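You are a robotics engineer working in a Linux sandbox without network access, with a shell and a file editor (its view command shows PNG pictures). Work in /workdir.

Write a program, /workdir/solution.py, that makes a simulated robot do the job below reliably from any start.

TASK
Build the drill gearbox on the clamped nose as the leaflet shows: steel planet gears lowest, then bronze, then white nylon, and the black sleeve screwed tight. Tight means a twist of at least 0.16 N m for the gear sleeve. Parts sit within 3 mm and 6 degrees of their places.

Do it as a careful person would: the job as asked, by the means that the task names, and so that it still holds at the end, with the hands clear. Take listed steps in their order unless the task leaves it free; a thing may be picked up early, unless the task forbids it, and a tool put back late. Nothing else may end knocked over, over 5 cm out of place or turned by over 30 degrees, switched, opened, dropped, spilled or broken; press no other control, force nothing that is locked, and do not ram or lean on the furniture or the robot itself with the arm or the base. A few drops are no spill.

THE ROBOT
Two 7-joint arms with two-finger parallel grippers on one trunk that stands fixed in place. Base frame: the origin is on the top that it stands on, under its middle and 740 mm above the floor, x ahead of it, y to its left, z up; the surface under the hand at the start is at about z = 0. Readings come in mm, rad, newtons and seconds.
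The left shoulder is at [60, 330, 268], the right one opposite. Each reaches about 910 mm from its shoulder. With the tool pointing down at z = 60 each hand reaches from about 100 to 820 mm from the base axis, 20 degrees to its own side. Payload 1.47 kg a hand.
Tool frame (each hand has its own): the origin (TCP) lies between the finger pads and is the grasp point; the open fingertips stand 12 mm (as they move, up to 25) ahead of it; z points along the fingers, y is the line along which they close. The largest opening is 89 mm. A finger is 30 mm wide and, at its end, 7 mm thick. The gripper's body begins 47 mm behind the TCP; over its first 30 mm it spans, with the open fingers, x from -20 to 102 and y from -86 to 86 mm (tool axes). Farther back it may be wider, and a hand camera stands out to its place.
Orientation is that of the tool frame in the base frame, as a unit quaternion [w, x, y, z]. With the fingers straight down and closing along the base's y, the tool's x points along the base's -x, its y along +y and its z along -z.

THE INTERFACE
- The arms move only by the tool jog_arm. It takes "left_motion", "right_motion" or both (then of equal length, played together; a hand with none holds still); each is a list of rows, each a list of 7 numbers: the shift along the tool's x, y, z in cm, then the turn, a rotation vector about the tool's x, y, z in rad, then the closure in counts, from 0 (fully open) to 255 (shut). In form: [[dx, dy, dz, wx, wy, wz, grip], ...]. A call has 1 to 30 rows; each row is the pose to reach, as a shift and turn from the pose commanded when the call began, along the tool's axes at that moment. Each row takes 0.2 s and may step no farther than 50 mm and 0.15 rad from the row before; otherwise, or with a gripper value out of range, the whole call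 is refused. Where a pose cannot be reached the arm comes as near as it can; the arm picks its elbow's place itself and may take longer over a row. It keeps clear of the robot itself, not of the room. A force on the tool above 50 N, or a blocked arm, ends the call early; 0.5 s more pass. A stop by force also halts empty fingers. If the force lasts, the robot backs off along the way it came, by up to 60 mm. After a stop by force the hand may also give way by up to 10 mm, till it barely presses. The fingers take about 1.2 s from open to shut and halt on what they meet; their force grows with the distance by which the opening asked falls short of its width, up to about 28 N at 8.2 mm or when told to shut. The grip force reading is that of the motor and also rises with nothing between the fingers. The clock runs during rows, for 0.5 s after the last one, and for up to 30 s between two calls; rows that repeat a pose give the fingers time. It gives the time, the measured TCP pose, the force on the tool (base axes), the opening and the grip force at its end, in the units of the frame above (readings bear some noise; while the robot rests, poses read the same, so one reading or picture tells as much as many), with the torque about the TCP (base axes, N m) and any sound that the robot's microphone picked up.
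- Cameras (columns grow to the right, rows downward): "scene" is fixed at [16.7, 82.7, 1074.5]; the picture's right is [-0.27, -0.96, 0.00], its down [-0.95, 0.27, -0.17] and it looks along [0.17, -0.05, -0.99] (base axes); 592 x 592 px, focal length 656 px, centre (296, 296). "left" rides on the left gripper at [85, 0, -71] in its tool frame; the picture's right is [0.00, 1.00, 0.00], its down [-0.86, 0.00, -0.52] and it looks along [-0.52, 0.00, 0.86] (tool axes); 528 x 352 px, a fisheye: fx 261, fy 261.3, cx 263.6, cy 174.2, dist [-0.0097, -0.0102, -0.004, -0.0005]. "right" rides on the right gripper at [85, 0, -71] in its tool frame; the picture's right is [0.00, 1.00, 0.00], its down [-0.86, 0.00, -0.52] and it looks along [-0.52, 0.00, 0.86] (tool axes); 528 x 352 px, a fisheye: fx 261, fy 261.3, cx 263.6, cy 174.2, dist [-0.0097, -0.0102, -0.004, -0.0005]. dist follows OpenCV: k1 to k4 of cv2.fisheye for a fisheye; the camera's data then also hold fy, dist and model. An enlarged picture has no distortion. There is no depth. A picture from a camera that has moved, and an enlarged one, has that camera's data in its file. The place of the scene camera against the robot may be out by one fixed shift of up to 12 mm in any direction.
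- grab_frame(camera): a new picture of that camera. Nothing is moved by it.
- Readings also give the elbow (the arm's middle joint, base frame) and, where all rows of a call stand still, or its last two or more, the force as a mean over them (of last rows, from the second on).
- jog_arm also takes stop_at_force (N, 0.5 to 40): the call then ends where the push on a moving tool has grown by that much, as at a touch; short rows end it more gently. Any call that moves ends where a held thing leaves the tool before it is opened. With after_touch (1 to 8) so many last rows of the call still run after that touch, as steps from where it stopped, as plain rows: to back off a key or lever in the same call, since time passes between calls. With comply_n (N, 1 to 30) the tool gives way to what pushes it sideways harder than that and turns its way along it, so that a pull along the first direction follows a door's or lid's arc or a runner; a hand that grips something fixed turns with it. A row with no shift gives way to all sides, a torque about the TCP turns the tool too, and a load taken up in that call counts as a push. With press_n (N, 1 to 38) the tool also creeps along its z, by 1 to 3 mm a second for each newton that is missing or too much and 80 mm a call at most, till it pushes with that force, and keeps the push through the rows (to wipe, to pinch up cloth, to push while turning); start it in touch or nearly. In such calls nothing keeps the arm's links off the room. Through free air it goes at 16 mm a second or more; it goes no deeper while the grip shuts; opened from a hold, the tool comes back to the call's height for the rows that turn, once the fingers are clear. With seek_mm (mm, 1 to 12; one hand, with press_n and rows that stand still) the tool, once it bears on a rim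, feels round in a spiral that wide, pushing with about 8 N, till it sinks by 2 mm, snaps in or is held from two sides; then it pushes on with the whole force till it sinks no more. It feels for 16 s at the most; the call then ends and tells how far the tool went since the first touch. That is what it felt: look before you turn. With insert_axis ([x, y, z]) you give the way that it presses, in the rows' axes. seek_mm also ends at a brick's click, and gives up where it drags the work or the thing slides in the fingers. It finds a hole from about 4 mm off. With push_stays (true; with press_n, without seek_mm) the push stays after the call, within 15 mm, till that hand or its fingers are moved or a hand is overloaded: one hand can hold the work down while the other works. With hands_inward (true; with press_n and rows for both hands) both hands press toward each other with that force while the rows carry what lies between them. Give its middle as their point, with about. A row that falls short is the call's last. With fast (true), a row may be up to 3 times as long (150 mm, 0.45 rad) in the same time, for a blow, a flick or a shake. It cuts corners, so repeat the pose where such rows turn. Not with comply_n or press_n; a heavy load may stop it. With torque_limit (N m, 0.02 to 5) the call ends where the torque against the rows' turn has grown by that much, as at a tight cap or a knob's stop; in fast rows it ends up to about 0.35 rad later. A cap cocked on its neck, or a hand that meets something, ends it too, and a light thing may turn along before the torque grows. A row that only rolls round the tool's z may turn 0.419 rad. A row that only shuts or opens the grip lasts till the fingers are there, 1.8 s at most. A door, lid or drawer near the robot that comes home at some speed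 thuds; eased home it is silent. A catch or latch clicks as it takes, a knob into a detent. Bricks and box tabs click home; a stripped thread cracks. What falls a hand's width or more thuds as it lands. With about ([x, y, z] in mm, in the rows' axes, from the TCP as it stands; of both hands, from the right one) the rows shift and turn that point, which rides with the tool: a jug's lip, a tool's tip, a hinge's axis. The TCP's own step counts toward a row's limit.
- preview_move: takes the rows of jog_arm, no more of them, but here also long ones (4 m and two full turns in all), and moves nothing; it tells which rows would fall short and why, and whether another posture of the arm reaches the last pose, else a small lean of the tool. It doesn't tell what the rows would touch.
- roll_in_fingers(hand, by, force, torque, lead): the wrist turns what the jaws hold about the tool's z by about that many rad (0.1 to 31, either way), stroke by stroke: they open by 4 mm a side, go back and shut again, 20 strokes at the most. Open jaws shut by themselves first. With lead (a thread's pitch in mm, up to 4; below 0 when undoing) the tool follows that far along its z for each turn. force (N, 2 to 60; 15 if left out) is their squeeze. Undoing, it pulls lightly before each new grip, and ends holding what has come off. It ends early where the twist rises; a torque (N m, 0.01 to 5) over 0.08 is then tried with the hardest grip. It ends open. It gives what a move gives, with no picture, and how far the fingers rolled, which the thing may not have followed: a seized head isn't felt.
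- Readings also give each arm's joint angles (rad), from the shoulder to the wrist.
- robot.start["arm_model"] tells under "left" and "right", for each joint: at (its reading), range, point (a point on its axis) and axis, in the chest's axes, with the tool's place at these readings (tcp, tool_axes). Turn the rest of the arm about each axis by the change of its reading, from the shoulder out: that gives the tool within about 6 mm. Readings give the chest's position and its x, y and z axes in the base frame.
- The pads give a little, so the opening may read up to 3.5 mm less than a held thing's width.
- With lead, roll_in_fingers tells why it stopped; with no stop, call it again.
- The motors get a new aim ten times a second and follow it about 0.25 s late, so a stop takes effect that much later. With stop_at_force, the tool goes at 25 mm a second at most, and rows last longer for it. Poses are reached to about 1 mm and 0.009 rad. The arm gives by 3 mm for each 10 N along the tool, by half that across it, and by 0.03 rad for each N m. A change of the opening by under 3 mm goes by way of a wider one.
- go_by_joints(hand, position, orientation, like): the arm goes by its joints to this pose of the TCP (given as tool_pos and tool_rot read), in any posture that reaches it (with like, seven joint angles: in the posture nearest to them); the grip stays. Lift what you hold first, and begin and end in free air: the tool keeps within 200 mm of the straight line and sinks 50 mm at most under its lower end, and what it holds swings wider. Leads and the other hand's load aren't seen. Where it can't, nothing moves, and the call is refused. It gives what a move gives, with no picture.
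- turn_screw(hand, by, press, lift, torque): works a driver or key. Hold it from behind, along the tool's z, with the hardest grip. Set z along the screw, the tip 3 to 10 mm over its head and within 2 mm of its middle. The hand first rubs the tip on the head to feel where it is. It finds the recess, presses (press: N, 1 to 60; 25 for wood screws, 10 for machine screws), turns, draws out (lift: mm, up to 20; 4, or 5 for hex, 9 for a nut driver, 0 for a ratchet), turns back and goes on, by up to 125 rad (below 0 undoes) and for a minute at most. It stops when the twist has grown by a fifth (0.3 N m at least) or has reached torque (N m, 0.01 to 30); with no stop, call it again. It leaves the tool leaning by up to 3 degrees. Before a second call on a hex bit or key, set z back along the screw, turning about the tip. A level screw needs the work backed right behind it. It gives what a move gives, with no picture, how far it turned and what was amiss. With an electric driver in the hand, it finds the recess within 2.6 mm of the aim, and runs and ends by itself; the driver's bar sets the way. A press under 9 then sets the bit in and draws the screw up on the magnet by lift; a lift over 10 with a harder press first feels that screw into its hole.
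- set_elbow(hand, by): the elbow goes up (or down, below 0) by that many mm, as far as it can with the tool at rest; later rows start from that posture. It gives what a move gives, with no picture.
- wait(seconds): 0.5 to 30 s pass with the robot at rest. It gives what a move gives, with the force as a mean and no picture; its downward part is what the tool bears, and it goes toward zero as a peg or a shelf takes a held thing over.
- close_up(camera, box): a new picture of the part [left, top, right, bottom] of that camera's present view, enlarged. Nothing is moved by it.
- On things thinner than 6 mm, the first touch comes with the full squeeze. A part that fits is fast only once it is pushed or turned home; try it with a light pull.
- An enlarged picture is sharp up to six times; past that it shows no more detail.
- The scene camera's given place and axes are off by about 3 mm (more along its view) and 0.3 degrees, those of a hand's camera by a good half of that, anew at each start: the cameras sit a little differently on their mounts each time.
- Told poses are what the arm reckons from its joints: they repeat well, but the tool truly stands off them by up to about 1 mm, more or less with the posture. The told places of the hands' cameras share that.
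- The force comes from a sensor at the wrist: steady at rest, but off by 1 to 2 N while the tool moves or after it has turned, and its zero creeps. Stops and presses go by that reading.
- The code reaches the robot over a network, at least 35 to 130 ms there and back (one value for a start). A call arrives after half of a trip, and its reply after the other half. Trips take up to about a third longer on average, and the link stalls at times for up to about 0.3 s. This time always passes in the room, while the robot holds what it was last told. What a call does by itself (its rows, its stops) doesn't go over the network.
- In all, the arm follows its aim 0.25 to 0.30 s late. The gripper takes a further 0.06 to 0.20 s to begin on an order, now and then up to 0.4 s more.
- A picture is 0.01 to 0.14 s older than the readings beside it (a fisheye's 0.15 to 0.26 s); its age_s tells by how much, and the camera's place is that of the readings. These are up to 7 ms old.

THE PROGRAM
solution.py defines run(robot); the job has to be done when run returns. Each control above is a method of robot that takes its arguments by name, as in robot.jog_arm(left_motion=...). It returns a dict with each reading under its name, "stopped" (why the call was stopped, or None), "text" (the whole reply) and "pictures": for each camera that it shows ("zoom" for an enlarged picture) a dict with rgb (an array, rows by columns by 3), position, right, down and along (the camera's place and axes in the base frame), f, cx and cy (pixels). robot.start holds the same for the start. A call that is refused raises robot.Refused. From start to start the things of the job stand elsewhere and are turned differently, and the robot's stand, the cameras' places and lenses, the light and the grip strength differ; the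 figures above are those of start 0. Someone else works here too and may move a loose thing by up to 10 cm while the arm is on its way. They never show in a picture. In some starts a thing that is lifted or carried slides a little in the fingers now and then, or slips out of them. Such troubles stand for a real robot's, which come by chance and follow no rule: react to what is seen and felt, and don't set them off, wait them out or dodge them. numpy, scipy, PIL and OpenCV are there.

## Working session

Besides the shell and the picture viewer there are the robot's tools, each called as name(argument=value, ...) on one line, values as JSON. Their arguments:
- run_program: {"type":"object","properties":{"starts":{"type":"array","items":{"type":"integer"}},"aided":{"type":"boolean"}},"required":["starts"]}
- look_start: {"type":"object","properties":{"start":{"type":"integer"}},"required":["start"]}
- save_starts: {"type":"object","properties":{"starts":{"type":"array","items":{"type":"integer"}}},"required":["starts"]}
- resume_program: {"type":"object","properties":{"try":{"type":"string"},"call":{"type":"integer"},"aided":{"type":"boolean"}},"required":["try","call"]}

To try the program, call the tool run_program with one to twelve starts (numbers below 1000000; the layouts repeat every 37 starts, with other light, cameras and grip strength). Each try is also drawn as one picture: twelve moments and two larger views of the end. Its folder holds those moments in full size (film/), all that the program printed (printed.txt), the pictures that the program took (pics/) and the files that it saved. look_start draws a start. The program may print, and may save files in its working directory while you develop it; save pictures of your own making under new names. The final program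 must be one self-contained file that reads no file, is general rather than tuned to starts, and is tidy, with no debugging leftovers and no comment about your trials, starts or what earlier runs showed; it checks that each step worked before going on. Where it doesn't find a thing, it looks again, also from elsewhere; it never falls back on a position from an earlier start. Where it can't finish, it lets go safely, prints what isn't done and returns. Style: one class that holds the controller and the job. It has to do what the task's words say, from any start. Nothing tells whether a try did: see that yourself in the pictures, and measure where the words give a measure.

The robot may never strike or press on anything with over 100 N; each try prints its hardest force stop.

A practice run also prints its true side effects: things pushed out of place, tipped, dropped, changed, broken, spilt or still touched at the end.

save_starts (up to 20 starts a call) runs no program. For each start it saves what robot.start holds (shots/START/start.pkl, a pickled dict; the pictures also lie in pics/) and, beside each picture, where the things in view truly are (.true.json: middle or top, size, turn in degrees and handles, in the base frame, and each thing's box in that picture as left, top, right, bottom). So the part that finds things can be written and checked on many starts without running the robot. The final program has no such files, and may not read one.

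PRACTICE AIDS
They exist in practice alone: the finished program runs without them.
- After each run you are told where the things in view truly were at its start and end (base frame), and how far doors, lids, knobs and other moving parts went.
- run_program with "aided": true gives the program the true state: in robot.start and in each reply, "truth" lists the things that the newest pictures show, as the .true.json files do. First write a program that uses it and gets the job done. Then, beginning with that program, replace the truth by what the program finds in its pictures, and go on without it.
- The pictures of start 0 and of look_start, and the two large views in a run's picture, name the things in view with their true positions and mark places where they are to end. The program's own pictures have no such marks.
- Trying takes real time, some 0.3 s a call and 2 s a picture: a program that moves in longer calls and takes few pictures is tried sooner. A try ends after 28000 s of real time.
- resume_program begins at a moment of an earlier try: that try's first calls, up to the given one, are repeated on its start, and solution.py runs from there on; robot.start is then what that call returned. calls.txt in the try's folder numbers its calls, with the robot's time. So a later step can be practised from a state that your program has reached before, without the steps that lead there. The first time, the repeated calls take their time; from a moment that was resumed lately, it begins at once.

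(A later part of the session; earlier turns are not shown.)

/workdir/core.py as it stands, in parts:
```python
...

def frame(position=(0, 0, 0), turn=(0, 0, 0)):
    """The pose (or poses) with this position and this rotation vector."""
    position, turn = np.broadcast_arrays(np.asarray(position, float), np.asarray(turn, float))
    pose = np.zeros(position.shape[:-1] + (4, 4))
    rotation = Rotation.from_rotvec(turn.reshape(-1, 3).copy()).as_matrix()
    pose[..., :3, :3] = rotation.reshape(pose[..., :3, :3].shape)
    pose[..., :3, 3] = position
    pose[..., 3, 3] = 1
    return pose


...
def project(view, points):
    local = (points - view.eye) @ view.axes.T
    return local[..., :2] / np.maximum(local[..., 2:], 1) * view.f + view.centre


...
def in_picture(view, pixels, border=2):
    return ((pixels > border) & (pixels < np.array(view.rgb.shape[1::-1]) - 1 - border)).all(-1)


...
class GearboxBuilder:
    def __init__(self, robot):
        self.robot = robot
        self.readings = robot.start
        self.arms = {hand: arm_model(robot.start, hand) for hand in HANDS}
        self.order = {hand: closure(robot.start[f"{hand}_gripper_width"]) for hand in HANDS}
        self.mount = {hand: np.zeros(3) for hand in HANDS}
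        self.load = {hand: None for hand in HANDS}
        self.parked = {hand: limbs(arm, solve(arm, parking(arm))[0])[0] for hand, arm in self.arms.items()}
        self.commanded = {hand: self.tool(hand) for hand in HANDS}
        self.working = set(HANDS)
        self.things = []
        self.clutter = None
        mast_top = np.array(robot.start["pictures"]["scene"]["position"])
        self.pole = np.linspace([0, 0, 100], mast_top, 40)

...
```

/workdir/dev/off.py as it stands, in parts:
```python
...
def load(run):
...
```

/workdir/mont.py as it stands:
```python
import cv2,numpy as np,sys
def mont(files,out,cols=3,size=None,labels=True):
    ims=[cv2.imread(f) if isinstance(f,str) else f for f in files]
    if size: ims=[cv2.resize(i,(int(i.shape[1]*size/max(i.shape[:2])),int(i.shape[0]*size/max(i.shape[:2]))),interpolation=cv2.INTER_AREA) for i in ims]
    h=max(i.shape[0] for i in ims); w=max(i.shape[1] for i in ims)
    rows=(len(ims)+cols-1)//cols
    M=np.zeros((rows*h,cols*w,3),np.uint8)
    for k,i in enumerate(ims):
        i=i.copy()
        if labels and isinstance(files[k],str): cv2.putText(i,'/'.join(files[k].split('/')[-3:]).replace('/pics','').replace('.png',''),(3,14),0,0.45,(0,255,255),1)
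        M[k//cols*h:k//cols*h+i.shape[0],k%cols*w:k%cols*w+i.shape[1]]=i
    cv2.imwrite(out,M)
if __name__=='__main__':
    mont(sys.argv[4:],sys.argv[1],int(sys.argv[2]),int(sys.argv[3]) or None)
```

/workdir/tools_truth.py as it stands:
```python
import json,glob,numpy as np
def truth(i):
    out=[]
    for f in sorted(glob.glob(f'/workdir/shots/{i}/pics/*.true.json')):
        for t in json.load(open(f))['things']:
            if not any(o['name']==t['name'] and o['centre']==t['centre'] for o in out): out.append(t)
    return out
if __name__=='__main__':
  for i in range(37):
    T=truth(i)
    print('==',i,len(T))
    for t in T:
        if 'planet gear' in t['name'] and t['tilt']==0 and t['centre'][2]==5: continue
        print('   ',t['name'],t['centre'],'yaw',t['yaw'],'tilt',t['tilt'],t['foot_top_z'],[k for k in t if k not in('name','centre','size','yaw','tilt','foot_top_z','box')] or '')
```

View /tmp/a.png

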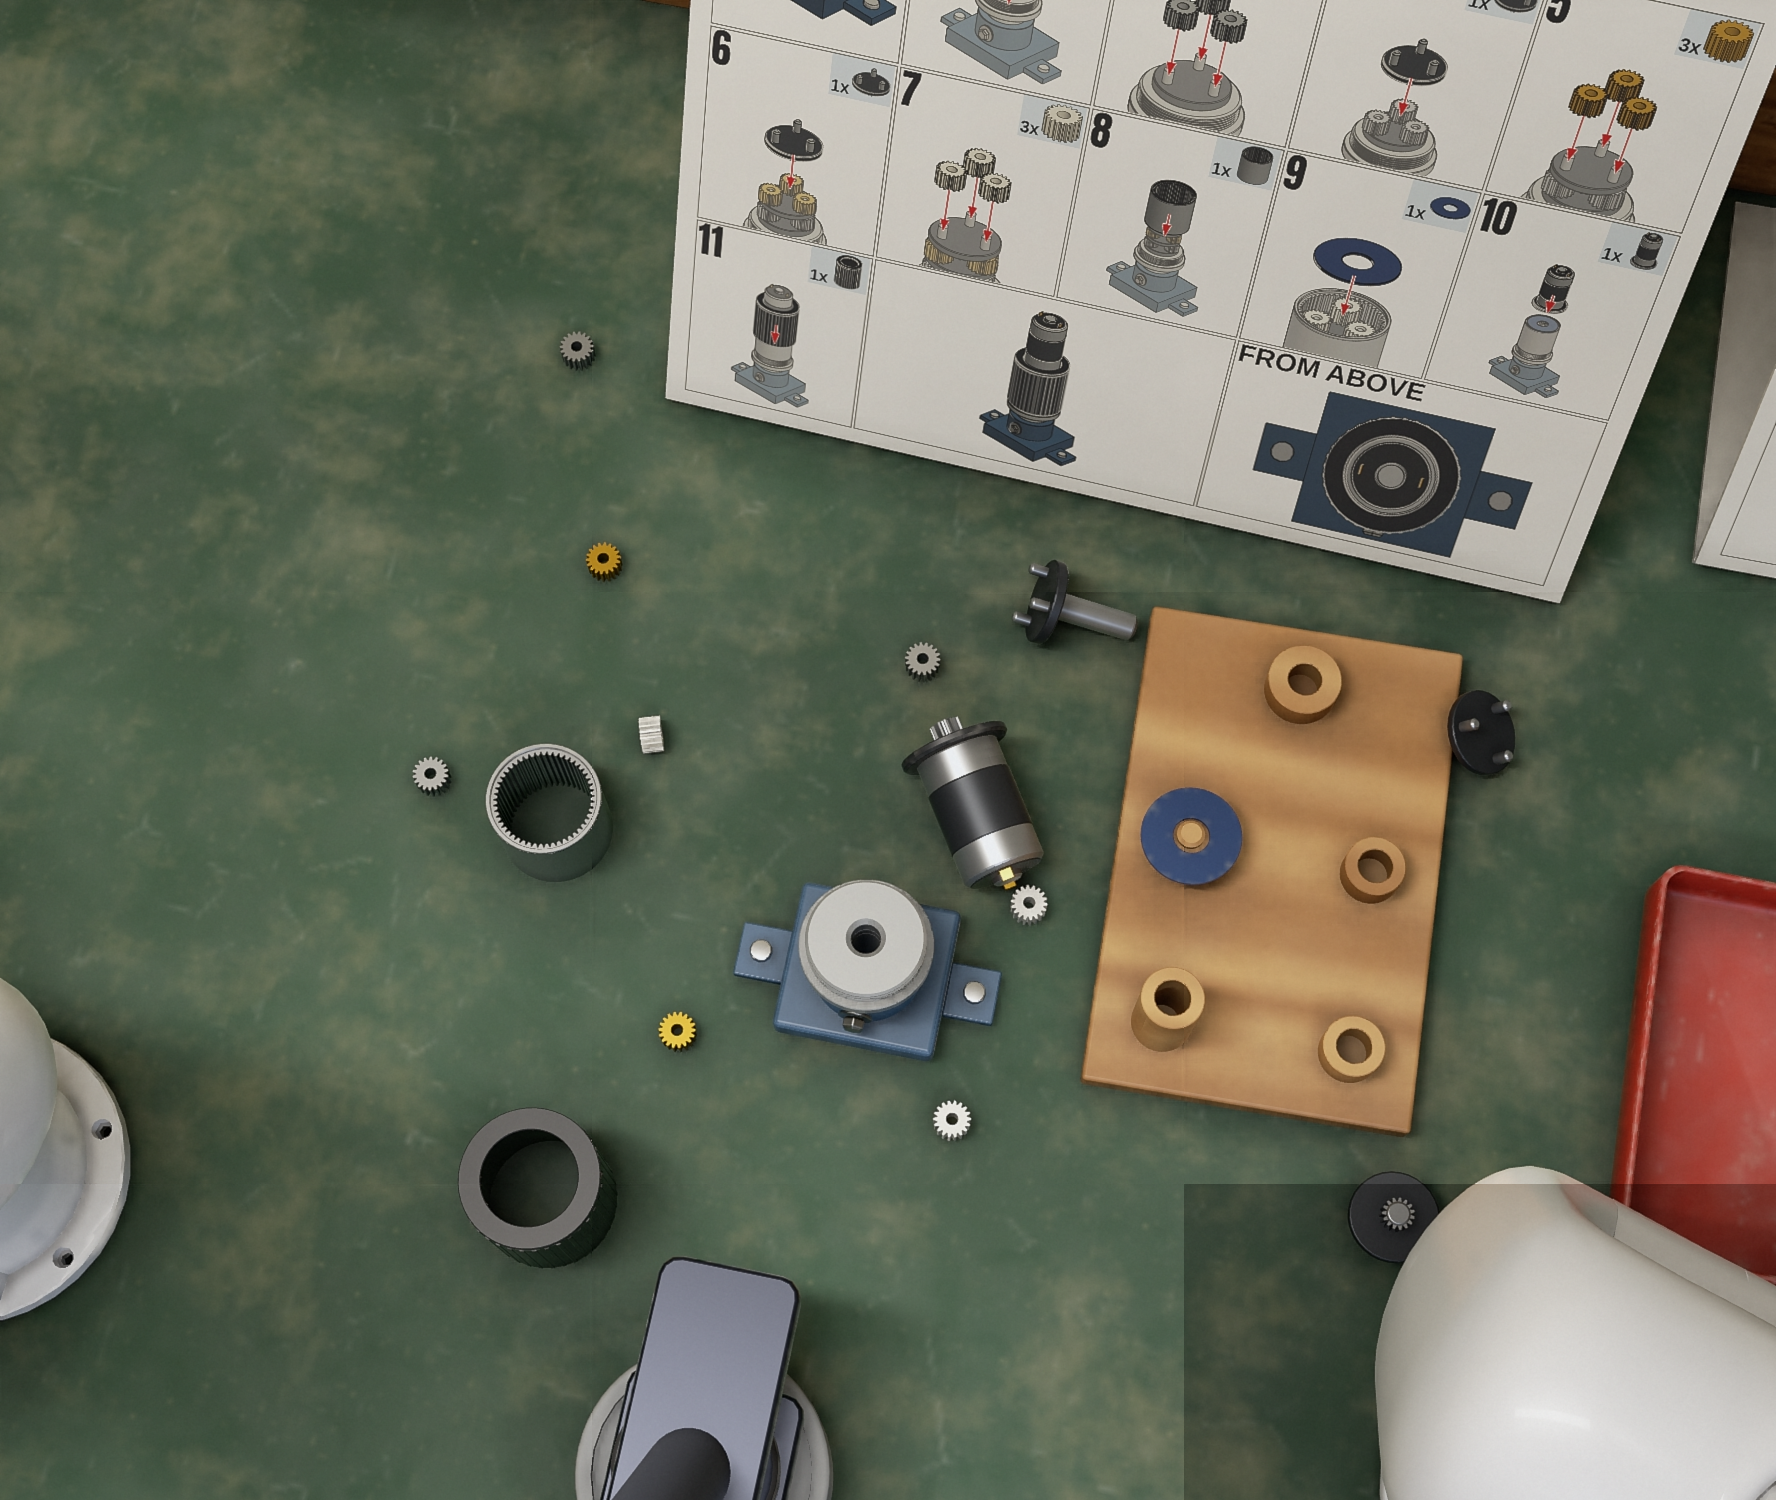

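```bash
cd /workdir && cat > dev/t2.py <<'EOF'
from off import *
from tools_truth import truth
ims=[]
for i in (9,13,26,3,20,27,14,2):
    d=pickle.load(open(f'/workdir/runs/027_start{i}/scene.pkl','rb')); p=d['whole']
    im=np.ascontiguousarray(p['rgb'][...,::-1]); v=SimpleNamespace(eye=np.array(p['position']),axes=np.array([p['right'],p['down'],p['along']]),f=p['f'],centre=np.array([p['cx'],p['cy']])-.5)
    for t in truth(i): cv2.circle(im,tuple(np.int32(project(v,np.array(t['centre'])))),9,(255,0,255),1)
    cv2.putText(im,str(i),(5,20),0,.7,(0,255,255),2); ims.append(cv2.resize(im,(440,440),interpolation=cv2.INTER_AREA))
cv2.imwrite('/tmp/a.png',np.vstack([np.hstack(ims[:4]),np.hstack(ims[4:])]))
for i in range(37):
    s=pickle.load(open(f'/workdir/shots/{i}/start.pkl','rb')); p=s['pictures']['scene']; v=SimpleNamespace(rgb=p['rgb'],eye=np.array(p['position']),axes=np.array([p['right'],p['down'],p['along']]),f=p['f'],centre=np.array([p['cx'],p['cy']])-.5)
    out=[t['name'][:6] for t in truth(i) if not in_picture(v,project(v,np.array(t['centre'])),t['size'][0]/3)]
    print(i,p['rgb'].shape[0],int(p['f']),np.int32(p['position']),out or '',end=' | ')
EOF
cd dev; python3 t2.py
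```

```text
0 592 656 [  16   82 1074]  | 1 592 813 [ -83   -2 1025]  | 2 592 631 [-261  338  761]  | 3 592 583 [ -69  243 1190]  | 4 592 766 [-102  593  777]  | 5 592 605 [  11  111 1078]  | 6 592 616 [-169  386  876]  | 7 592 550 [-218 -315  747]  | 8 592 788 [  55  206 1014]  | 9 592 548 [ -48   36 1087]  | 10 592 661 [-272 -290  668]  | 11 592 671 [-178  263  845]  | 12 592 695 [  0 255 980]  | 13 592 806 [-231  376  823]  | 14 592 610 [-106  263  838]  | 15 592 592 [-190 -332  789]  | 16 592 807 [-35 135 951]  | 17 592 783 [-17 -77 986]  | 18 592 736 [  43  -18 1005]  | 19 592 733 [-76 -74 982]  | 20 592 716 [-141 -107  956]  | 21 592 684 [-344  409  733]  | 22 592 633 [ -75  -66 1028]  | 23 592 489 [-313  463  712]  | 24 592 597 [-348  430  712]  | 25 592 756 [   4   43 1088]  | 26 592 744 [-38 -88 943]  | 27 592 593 [-313 -316  848]  | 28 592 771 [-49 473 850]  | 29 592 687 [-93 -93 952]  | 30 592 620 [-222  336  649]  | 31 592 616 [-142 -402  878]  | 32 592 775 [-98 141 992]  | 33 592 733 [-87 -61 965]  | 34 592 600 [-224  346  845]  | 35 592 598 [-73 -23 988]  | 36 592 703 [-104  508  851]  | 
```

View /tmp/a.png

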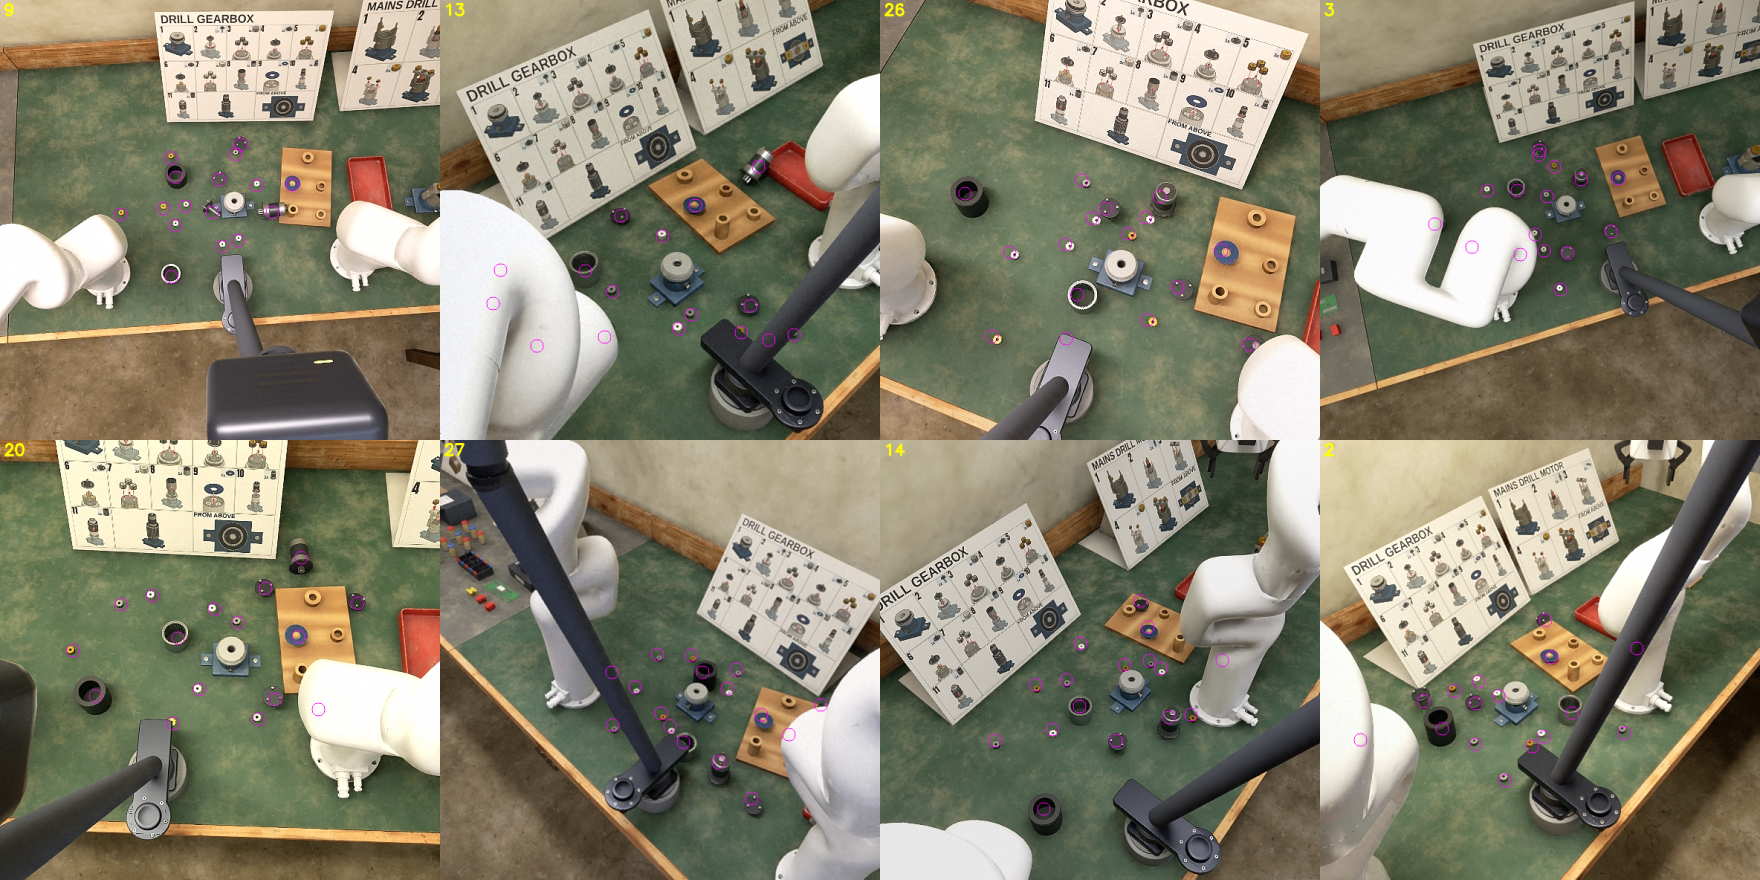

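```bash
cd /workdir && ls && ls src dev && wc -l src/* && cat build.sh
```

```text
__pycache__
build.sh
core.py
dev
mont.py
pics
runs
shots
solution.py
src
start0
tools_show.py
tools_truth.py
dev:
aid.py
base.py
dims.py
e1.py
e10.py
e11.py
e12.py
e13.py
e2.py
e3.py
e4.py
e5.py
e6.py
e7.py
e8.py
e9.py
fit1.py
grip.py
mast.py
meas.py
off.py
rect.py
rect2.py
t1.py
t2.py
trace.py

src:
1_geometry.py
2_shapes.py
3_arm.py
4_vision.py
5_constants.py
6_controller.py
7_planner.py
  109 src/1_geometry.py
  155 src/2_shapes.py
   70 src/3_arm.py
  174 src/4_vision.py
    9 src/5_constants.py
  223 src/6_controller.py
  277 src/7_planner.py
 1017 total
#!/bin/bash
cd /workdir; cat src/[0-9]*.py > core.py; cat core.py ${1:+dev/trace.py} $1 > solution.py; python3 -c "import ast;ast.parse(open('solution.py').read())"; wc -l solution.py
```

```bash
cd /workdir && cat src/1_geometry.py src/2_shapes.py src/3_arm.py
```

```text
"""Builds the drill gearbox on the clamped nose.

The hand cameras survey the bench, and every part is found by matching the edges of its shape.
Each part is then gripped, measured in the fingers, lowered onto its place under a force guard
and checked there. Lengths are in mm, angles in rad; a pose is a 4 x 4 matrix in the base frame.
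"""
from functools import lru_cache
from itertools import product
from types import SimpleNamespace

import cv2
import numpy as np
from scipy import ndimage
from scipy.linalg import block_diag
from scipy.spatial.distance import cdist
from scipy.spatial.transform import Rotation

X, Y, Z = np.eye(3)
HANDS = ("left", "right")


# ---------------------------------------------------------------- poses

def frame(position=(0, 0, 0), turn=(0, 0, 0)):
    """The pose (or poses) with this position and this rotation vector."""
    position, turn = np.broadcast_arrays(np.asarray(position, float), np.asarray(turn, float))
    pose = np.zeros(position.shape[:-1] + (4, 4))
    rotation = Rotation.from_rotvec(turn.reshape(-1, 3).copy()).as_matrix()
    pose[..., :3, :3] = rotation.reshape(pose[..., :3, :3].shape)
    pose[..., :3, 3] = position
    pose[..., 3, 3] = 1
    return pose


def spin(axis, angle):
    """The pose (or poses) turned by an angle about an axis through the origin."""
    return frame(turn=np.multiply.outer(angle, axis))


def inverse(pose):
    return np.linalg.inv(pose)


def apply(pose, points):
    """Points given in the frame of one pose, in the base frame."""
    return points @ pose[:3, :3].T + pose[:3, 3]


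def turn_of(pose):
    """The rotation vector of a pose (or poses)."""
    return Rotation.from_matrix(pose[..., :3, :3]).as_rotvec()


def moved(pose, shift, turn=(0, 0, 0), about=None):
    """A pose shifted along the base axes and turned about a point, by default its own origin."""
    about = pose[:3, 3] if about is None else about
    return frame(about + shift, turn) @ frame(-about) @ pose


def length(vectors):
    return np.linalg.norm(vectors, axis=-1)


def unit(vectors):
    return vectors / np.maximum(length(vectors), 1e-9)[..., None]


def wrap(angle):
    return (angle + np.pi) % (2 * np.pi) - np.pi


def tilt_of(pose):
    """The angle between a pose's z axis and the vertical."""
    return np.arccos(np.clip(pose[..., 2, 2], -1, 1))


def leaning(pose, other):
    """The shortest turn that takes one pose's z axis to another's."""
    hinge = np.cross(pose[:3, 2], other[:3, 2])
    return unit(hinge) * np.arctan2(length(hinge), pose[:3, 2] @ other[:3, 2])


def alike(pose, other, shift, turn):
    """Whether two poses differ by less than a shift and a turn."""
    change = inverse(pose) @ other
    return length(change[:3, 3]) < shift and length(turn_of(change)) < turn


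def lowest(poses, points):
    """The height of the lowest of some points that ride on a pose (or on each of some poses)."""
    return (poses[..., 2, :3] @ points.T).min(-1) + poses[..., 2, 3]


def compass(count):
    """Evenly spaced angles round the circle."""
    return np.arange(count) * 2 * np.pi / count


def on_circle(radius, angle):
    return np.stack([radius * np.cos(angle), radius * np.sin(angle), 0 * angle], -1)


def between(start, end, step=40, swing=0.13):
    """Poses on the straight way from one pose to another, without the first."""
    shift, turn = end[:3, 3] - start[:3, 3], turn_of(end @ inverse(start))
    count = int(max(length(shift) / step, length(turn) / swing)) + 1
    return [moved(start, shift * k / count, turn * k / count) for k in range(1, count + 1)]


# ---------------------------------------------------------------- shapes

def tube(radius, bottom, top, hole=0.0, at=(0, 0), edges="tbs", teeth=0):
    """An upright cylinder. Its edges that show: t(op), b(ottom), s(ides), and T and B of its hole."""
    angle = compass(4 * teeth or 48)
    rims = [on_circle(radius, angle)]
    if teeth:
        pitch = 2 * np.pi / teeth
        angle = (compass(teeth)[:, None] + pitch * np.array([-0.372, -0.155, 0.155, 0.372])).ravel()
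        rims = [on_circle(radius - np.tile([1.6, 0, 0, 1.6], teeth), angle)]
    if hole:
        rims.append(on_circle(hole, compass(48)))
    return SimpleNamespace(row=[*at[:2], (bottom + top) / 2, radius, radius, (top - bottom) / 2, radius, hole or -1e3],
                           rims=[rim + [*at[:2], 0] for rim in rims], bottom=bottom, top=top, edges=edges)


def brick(xs, ys, zs, edges="tbs"):
    """A box between these limits."""
    limits = np.sort([xs, ys, zs], axis=1)
    rim = np.array([[xs[i], ys[j], 0.0] for i, j in ((0, 0), (1, 0), (1, 1), (0, 1))])
    return SimpleNamespace(row=[*limits.mean(1), *np.ptp(limits, axis=1) / 2, 1e3, -1e3],
                           rims=[rim], bottom=limits[2, 0], top=limits[2, 1], edges=edges)


def trace(rim, spacing):
    """Evenly spaced points along a closed polygon, and its direction at each."""
    sides = np.roll(rim, -1, 0) - rim
    ends = np.cumsum(length(sides))
    count = max(6, int(ends[-1] / spacing))
    along = (np.arange(count) + 0.5) * ends[-1] / count
    side = np.searchsorted(ends, along)
    direction = unit(sides)[side]
    return rim[side] + sides[side] - direction * (ends[side] - along)[:, None], direction


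def skin(solids, spacing):
    """Points on the walls of solids."""
    points = []
    for solid in solids:
        rim = trace(solid.rims[0], spacing)[0]
        rim = np.vstack([rim, solid.rims[0]]) if len(solid.rims[0]) == 4 else rim
        levels = np.linspace(solid.bottom, solid.top, int((solid.top - solid.bottom) / spacing) + 2)
        points += [rim + Z * level for level in levels]
    return np.vstack(points)


def make_shape(solids, folds=0, rough=None, **facts):
    """A shape that looks the same so many times in a turn (0: it is round); rough is its look from afar."""
    points = skin(solids, 6)
    middle = Z * (points[:, 2].min() + points[:, 2].max()) / 2
    return SimpleNamespace(solids=solids, rows=np.array([solid.row for solid in solids]), skin=points,
                           folds=folds, rough=rough, traced={}, middle=middle, size=length(points - middle).max(), **facts)


def distance(shape, pose, points):
    """How far points are from a shape at least; below 0 inside it."""
    rows = shape.rows
    local = apply(inverse(pose), points)[..., None, :] - rows[:, :3]
    beyond = np.abs(local) - rows[:, 3:6]
    box = length(np.maximum(beyond, 0)) + np.minimum(beyond.max(-1), 0)
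    radial = length(local[..., :2])
    return np.maximum(box, np.maximum(radial - rows[:, 6], rows[:, 7] - radial)).min(-1)


def hidden(shape, pose, points, eye, slack):
    """Which points the shape, shrunk by slack, hides from an eye; the eye's own housing doesn't count."""
    rows, into = shape.rows, inverse(pose)
    start = apply(into, points)
    ray = (apply(into, eye) - start)[:, None] + 1e-9
    start = start[:, None] - rows[:, :3]
    half = np.maximum(rows[:, 3:6] - slack, 0.01) * np.sign(ray)
    enter = np.maximum(((-half - start) / ray).max(-1), 0)
    leave = np.minimum(((half - start) / ray).min(-1), 1 - 40 / length(ray))
    start, ray = start[..., :2], ray[..., :2]
    nearest = np.clip(-(start * ray).sum(-1) / (ray * ray).sum(-1), enter, leave)
    closest, first, last = (length(start + ray * t[..., None]) for t in (nearest, enter, leave))
    walled = (closest < rows[:, 6] - slack) & (np.maximum(first, last) > rows[:, 7] + slack)
    return ((enter < leave) & walled).any(-1)


def plate(bottom, top):
    """A planet carrier's plate with its three pins."""
    solids = [tube(19, bottom, top - 0.4, edges="bs"), tube(18.55, top - 0.4, top, edges="t")]
    for place in PINS:
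        solids += [tube(2.5, top, top + 7.2, at=place, edges="s"), tube(1.5, top + 7.2, top + 8.6, at=place, edges="t")]
    return solids


def part(solids, width, hold, bite, entry, enough, **facts):
    """A part, upright on its underside. The fingers close on it to width, at the level hold, with their
    tips bite beyond that. It meets its mate entry above its seat, and may be let go enough above it."""
    return make_shape(solids, width=width, hold=hold, bite=bite, entry=entry, enough=enough, **facts)


PINS = on_circle(13.125, compass(3))
SHAPES = {
    "gear": part([tube(7.93, 0, 9, hole=2.7, teeth=18, edges="tT")], 14, 6.8, 3.6, 8.6, 5.5, folds=18,
                 rough=make_shape([tube(7.2, 0, 9, hole=2.7, edges="tbsTB")])),
    "carrier": part([tube(6, 0, 9.8, edges="b"), *plate(9.8, 12.9)], 38, 11.3, 4, 9, 5.5, folds=3),
    "spindle": part([tube(6, 0, 40, edges="bs"), *plate(40, 44.4)], 38, 42, 6, 40, 32, folds=3),
    "ring": part([tube(24.5, 0, 41.2, hole=20.5, edges="bs"), tube(24.45, 41.2, 43, hole=22.8, edges="tT")], 49, 33, 10, 40, 3),
    "washer": part([tube(22, 0, 1.2, hole=8, edges="tT")], 44, 0.6, 3, 2, 7),
    "motor": part([tube(6, 0, 10, edges=""), tube(24.6, 10, 13, edges="bs"), tube(23.5, 13, 14, edges="t"),
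                   tube(18.75, 14, 28, edges="bs"), tube(19, 28, 56.2), tube(18.75, 56.2, 69.8, edges="ts"),
                   tube(16.65, 69.8, 71.6, edges="t"), tube(6.6, 71.6, 74.3, edges="t"),
                   tube(14, 71.6, 76, hole=12, edges="")], 38, 50, 11, 10, 2),
    "sleeve": part([tube(28.8, 0, 55, hole=25, edges="bs"), tube(28.5, 55, 57.8, hole=19.4, edges="tT")], 57.5, 54, 4, 118, 12),
    "nose": make_shape([tube(23.9, 59.8, 62, hole=8.28, edges="tT"), tube(24.9, 51.4, 59.8, hole=6.17, edges="T"),
                        tube(28.35, 46, 51.4), tube(24.2, 13, 36, edges="s"), tube(17, 36, 46, edges="")]),
    "clamp": make_shape([brick((-34, 34), (-34, 34), (0, 12.5)), brick((-12, 12), (-58, 58), (0, 3.5), edges="t"),
                         *(tube(4.8, 3.5, 7, at=(0, y), edges="t") for y in (-46, 46)), tube(24, 12.5, 36, edges=""),
                         brick((-30, -24), (-6, 6), (20, 33), edges=""), tube(25, 36, 62, edges="")], folds=2),
    "block": make_shape([brick((-109, 109), (-109, 29), (0, 12)), tube(13, 12, 25.3, edges=""),
                         tube(6, 25.3, 29.5, edges=""), tube(13, 12, 55, hole=7, at=(-80, 0), edges="tsT"),
                         tube(13, 12, 24, hole=7, at=(-80, -80), edges="tT"), tube(13, 12, 24, hole=7, at=(0, -80), edges="tT"),
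                         tube(16, 12, 24.5, hole=7.3, at=(80, -40), edges="tT")], folds=1),
}
TRUNK = make_shape([tube(50, 0, 45, edges=""), brick((-36, 36), (-36, 36), (45, 90)), brick((-110, 73), (-27, 27), (82, 108)),
                    tube(38, 82, 112, at=(-75, 0))])
ARM_FOOT = make_shape([tube(68, 0, 130), tube(78, 130, 330), brick((-100, -40), (-30, 30), (0, 60))])


def fingertip(width):
    """How far the fingertips stand ahead of the TCP at an opening."""
    return np.interp(width, [13, 25, 38, 44, 57, 68.8, 88.8], [25.4, 25.2, 24.3, 23.7, 21.7, 19, 12.3])


def closure(width):
    """The gripper's order for an opening."""
    return float(np.interp(width, [-0.8, 8.1, 18.9, 36.6, 54, 72.2, 88.8], [255, 230, 200, 150, 100, 50, 0]))


@lru_cache(maxsize=None)
def gripper(width):
    """The hand with its camera in the tool frame, at an opening in whole mm."""
    tip, pad = fingertip(width), width / 2
    knuckle = np.interp(width, [16, 38, 57, 89], [59, 68, 76, 86])
    fingers, body = [], []
    for side in (-1, 1):
        fingers += [brick((-15, 15), (side * pad, side * (pad + thick)), (tip - back - 12, tip - back))
                    for back, thick in ((0, 8.5), (12, 11), (24, 14))]
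        body += [brick((-14, 14), (side * pad, side * (pad + 20)), (-50, tip - 36)),
                 brick((-8, 8), (side * pad, side * (pad + 18 + knuckle) / 2), (-60, tip - 48)),
                 brick((-8, 8), (side * 45, side * knuckle), (-80, tip - 58))]
    body += [brick((-24, 24), (-52, 52), (-80, -47)), brick((-32, 32), (-52, 52), (-120, -80)),
             brick((-38, 38), (-50, 50), (-160, -120)), tube(42, -250, -160),
             brick((-56, -32), (-22, 22), (-120, -77)), brick((72, 103), (-15, 15), (-101, -62)),
             brick((36, 80), (-7, 7), (-126, -88))]
    shape = make_shape(fingers + body)
    shape.skin = np.vstack([skin(fingers, 4), skin(body, 12)])
    shape.corners = skin(fingers + body, 100)
    shape.coarse = np.vstack([skin(fingers, 13), skin(body, 30)])
    return shape


# ---------------------------------------------------------------- arm kinematics

ELBOW_UP = np.array([0, 0, 0, 2.2, 0, 0.8, 0])
JOINTS_FROM = np.array([-2.6, -1.7, -3, 0.6, -2.2, 0.25, -2.8])
JOINTS_TO = np.array([2.6, 1.9, 3, 3.1, 2.2, 2.7, 2.8])


def arm_model(start, hand):
    """An arm's joints in the base frame."""
    told = start["arm_model"][hand]
    chest = frame(start["chest position"], turn_of(np.transpose(start["chest axes"])))
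    tool = frame(told["tcp"], turn_of(np.transpose(told["tool_axes"])))
    return SimpleNamespace(at=np.array(told["at"]), limits=np.array(told["range"]), tool=chest @ tool,
                           points=apply(chest, np.array(told["point"])),
                           axes=unit(np.array(told["axis"]) @ chest[:3, :3].T))


def forward(arm, joints):
    """For rows of joint angles: the tool's poses, and the joints' places and axes."""
    pose, places, axes = np.tile(np.eye(4), (len(joints), 1, 1)), [], []
    for point, axis, angle in zip(arm.points, arm.axes, (joints - arm.at).T):
        places.append(pose[:, :3, :3] @ point + pose[:, :3, 3])
        axes.append(pose[:, :3, :3] @ axis)
        pose = pose @ frame(point, np.outer(angle, axis)) @ frame(-point)
    return pose @ arm.tool, np.stack(places, 1), np.stack(axes, 1)


def solve(arm, poses, seed=None):
    """Elbow-up joint angles for tool poses, and whether each lies well inside the joints' limits."""
    poses = np.reshape(poses, (-1, 4, 4))
    joints = np.zeros((len(poses), 7)) + (ELBOW_UP if seed is None else seed)
    if seed is None:
        wrist = poses[:, :3, 3] - 240 * poses[:, :3, 2] - arm.points[0]
        joints[:, 0] = arm.axes[0, 2] * np.arctan2(wrist[:, 1], wrist[:, 0])
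        rest = inverse(forward(arm, joints)[0]) @ poses
        joints[:, 6] = np.arctan2(rest[:, 1, 0] - rest[:, 0, 1], rest[:, 0, 0] + rest[:, 1, 1])
    for _ in range(14):
        tool, places, axes = forward(arm, joints)
        error = np.hstack([(poses - tool)[:, :3, 3] / 300, turn_of(poses @ inverse(tool))])
        if np.abs(error).max() < 1e-4:
            break
        slopes = np.concatenate([np.cross(axes, tool[:, None, :3, 3] - places) / 300, axes], -1)
        slopes[:, 2] = 0
        step = slopes @ np.linalg.solve(slopes.transpose(0, 2, 1) @ slopes + 1e-3 * np.eye(6), error[..., None])
        joints += step[..., 0] / np.maximum(1, np.abs(step).max(1) / 0.4)
    if seed is None:
        joints[:, 6] = wrap(joints[:, 6])
    inside = (joints > np.maximum(arm.limits[:, 0], JOINTS_FROM)) & (joints < np.minimum(arm.limits[:, 1], JOINTS_TO))
    return joints, (length(error) < 3e-3) & inside.all(1)


def limbs(arm, joints):
    """For rows of joint angles: the middles of balls that fill the arm from shoulder to wrist."""
    tool, places, axes = forward(arm, joints)
    shoulder = places[:, [1]] + axes[:, [1]] * np.array([[-70], [70]])
    chain = np.concatenate([shoulder, places[:, [1, 2, 3, 4, 6]], (tool[:, :3, 3] - 200 * tool[:, :3, 2])[:, None]], 1)
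    share = np.linspace(0, 1, 6)[:, None]
    return (chain[:, :-1, None] + np.diff(chain, axis=1)[:, :, None] * share).reshape(len(joints), -1, 3)


def parking(arm):
    """The tool's pose while an arm waits, out on its own side."""
    shoulder = arm.points[0]
    return frame(shoulder + Z * 60) @ spin(Z, np.sign(shoulder[1]) * 0.95) @ frame(X * 390) @ spin(X, np.pi)


def other_than(hand):
    return HANDS[hand == "left"]
```

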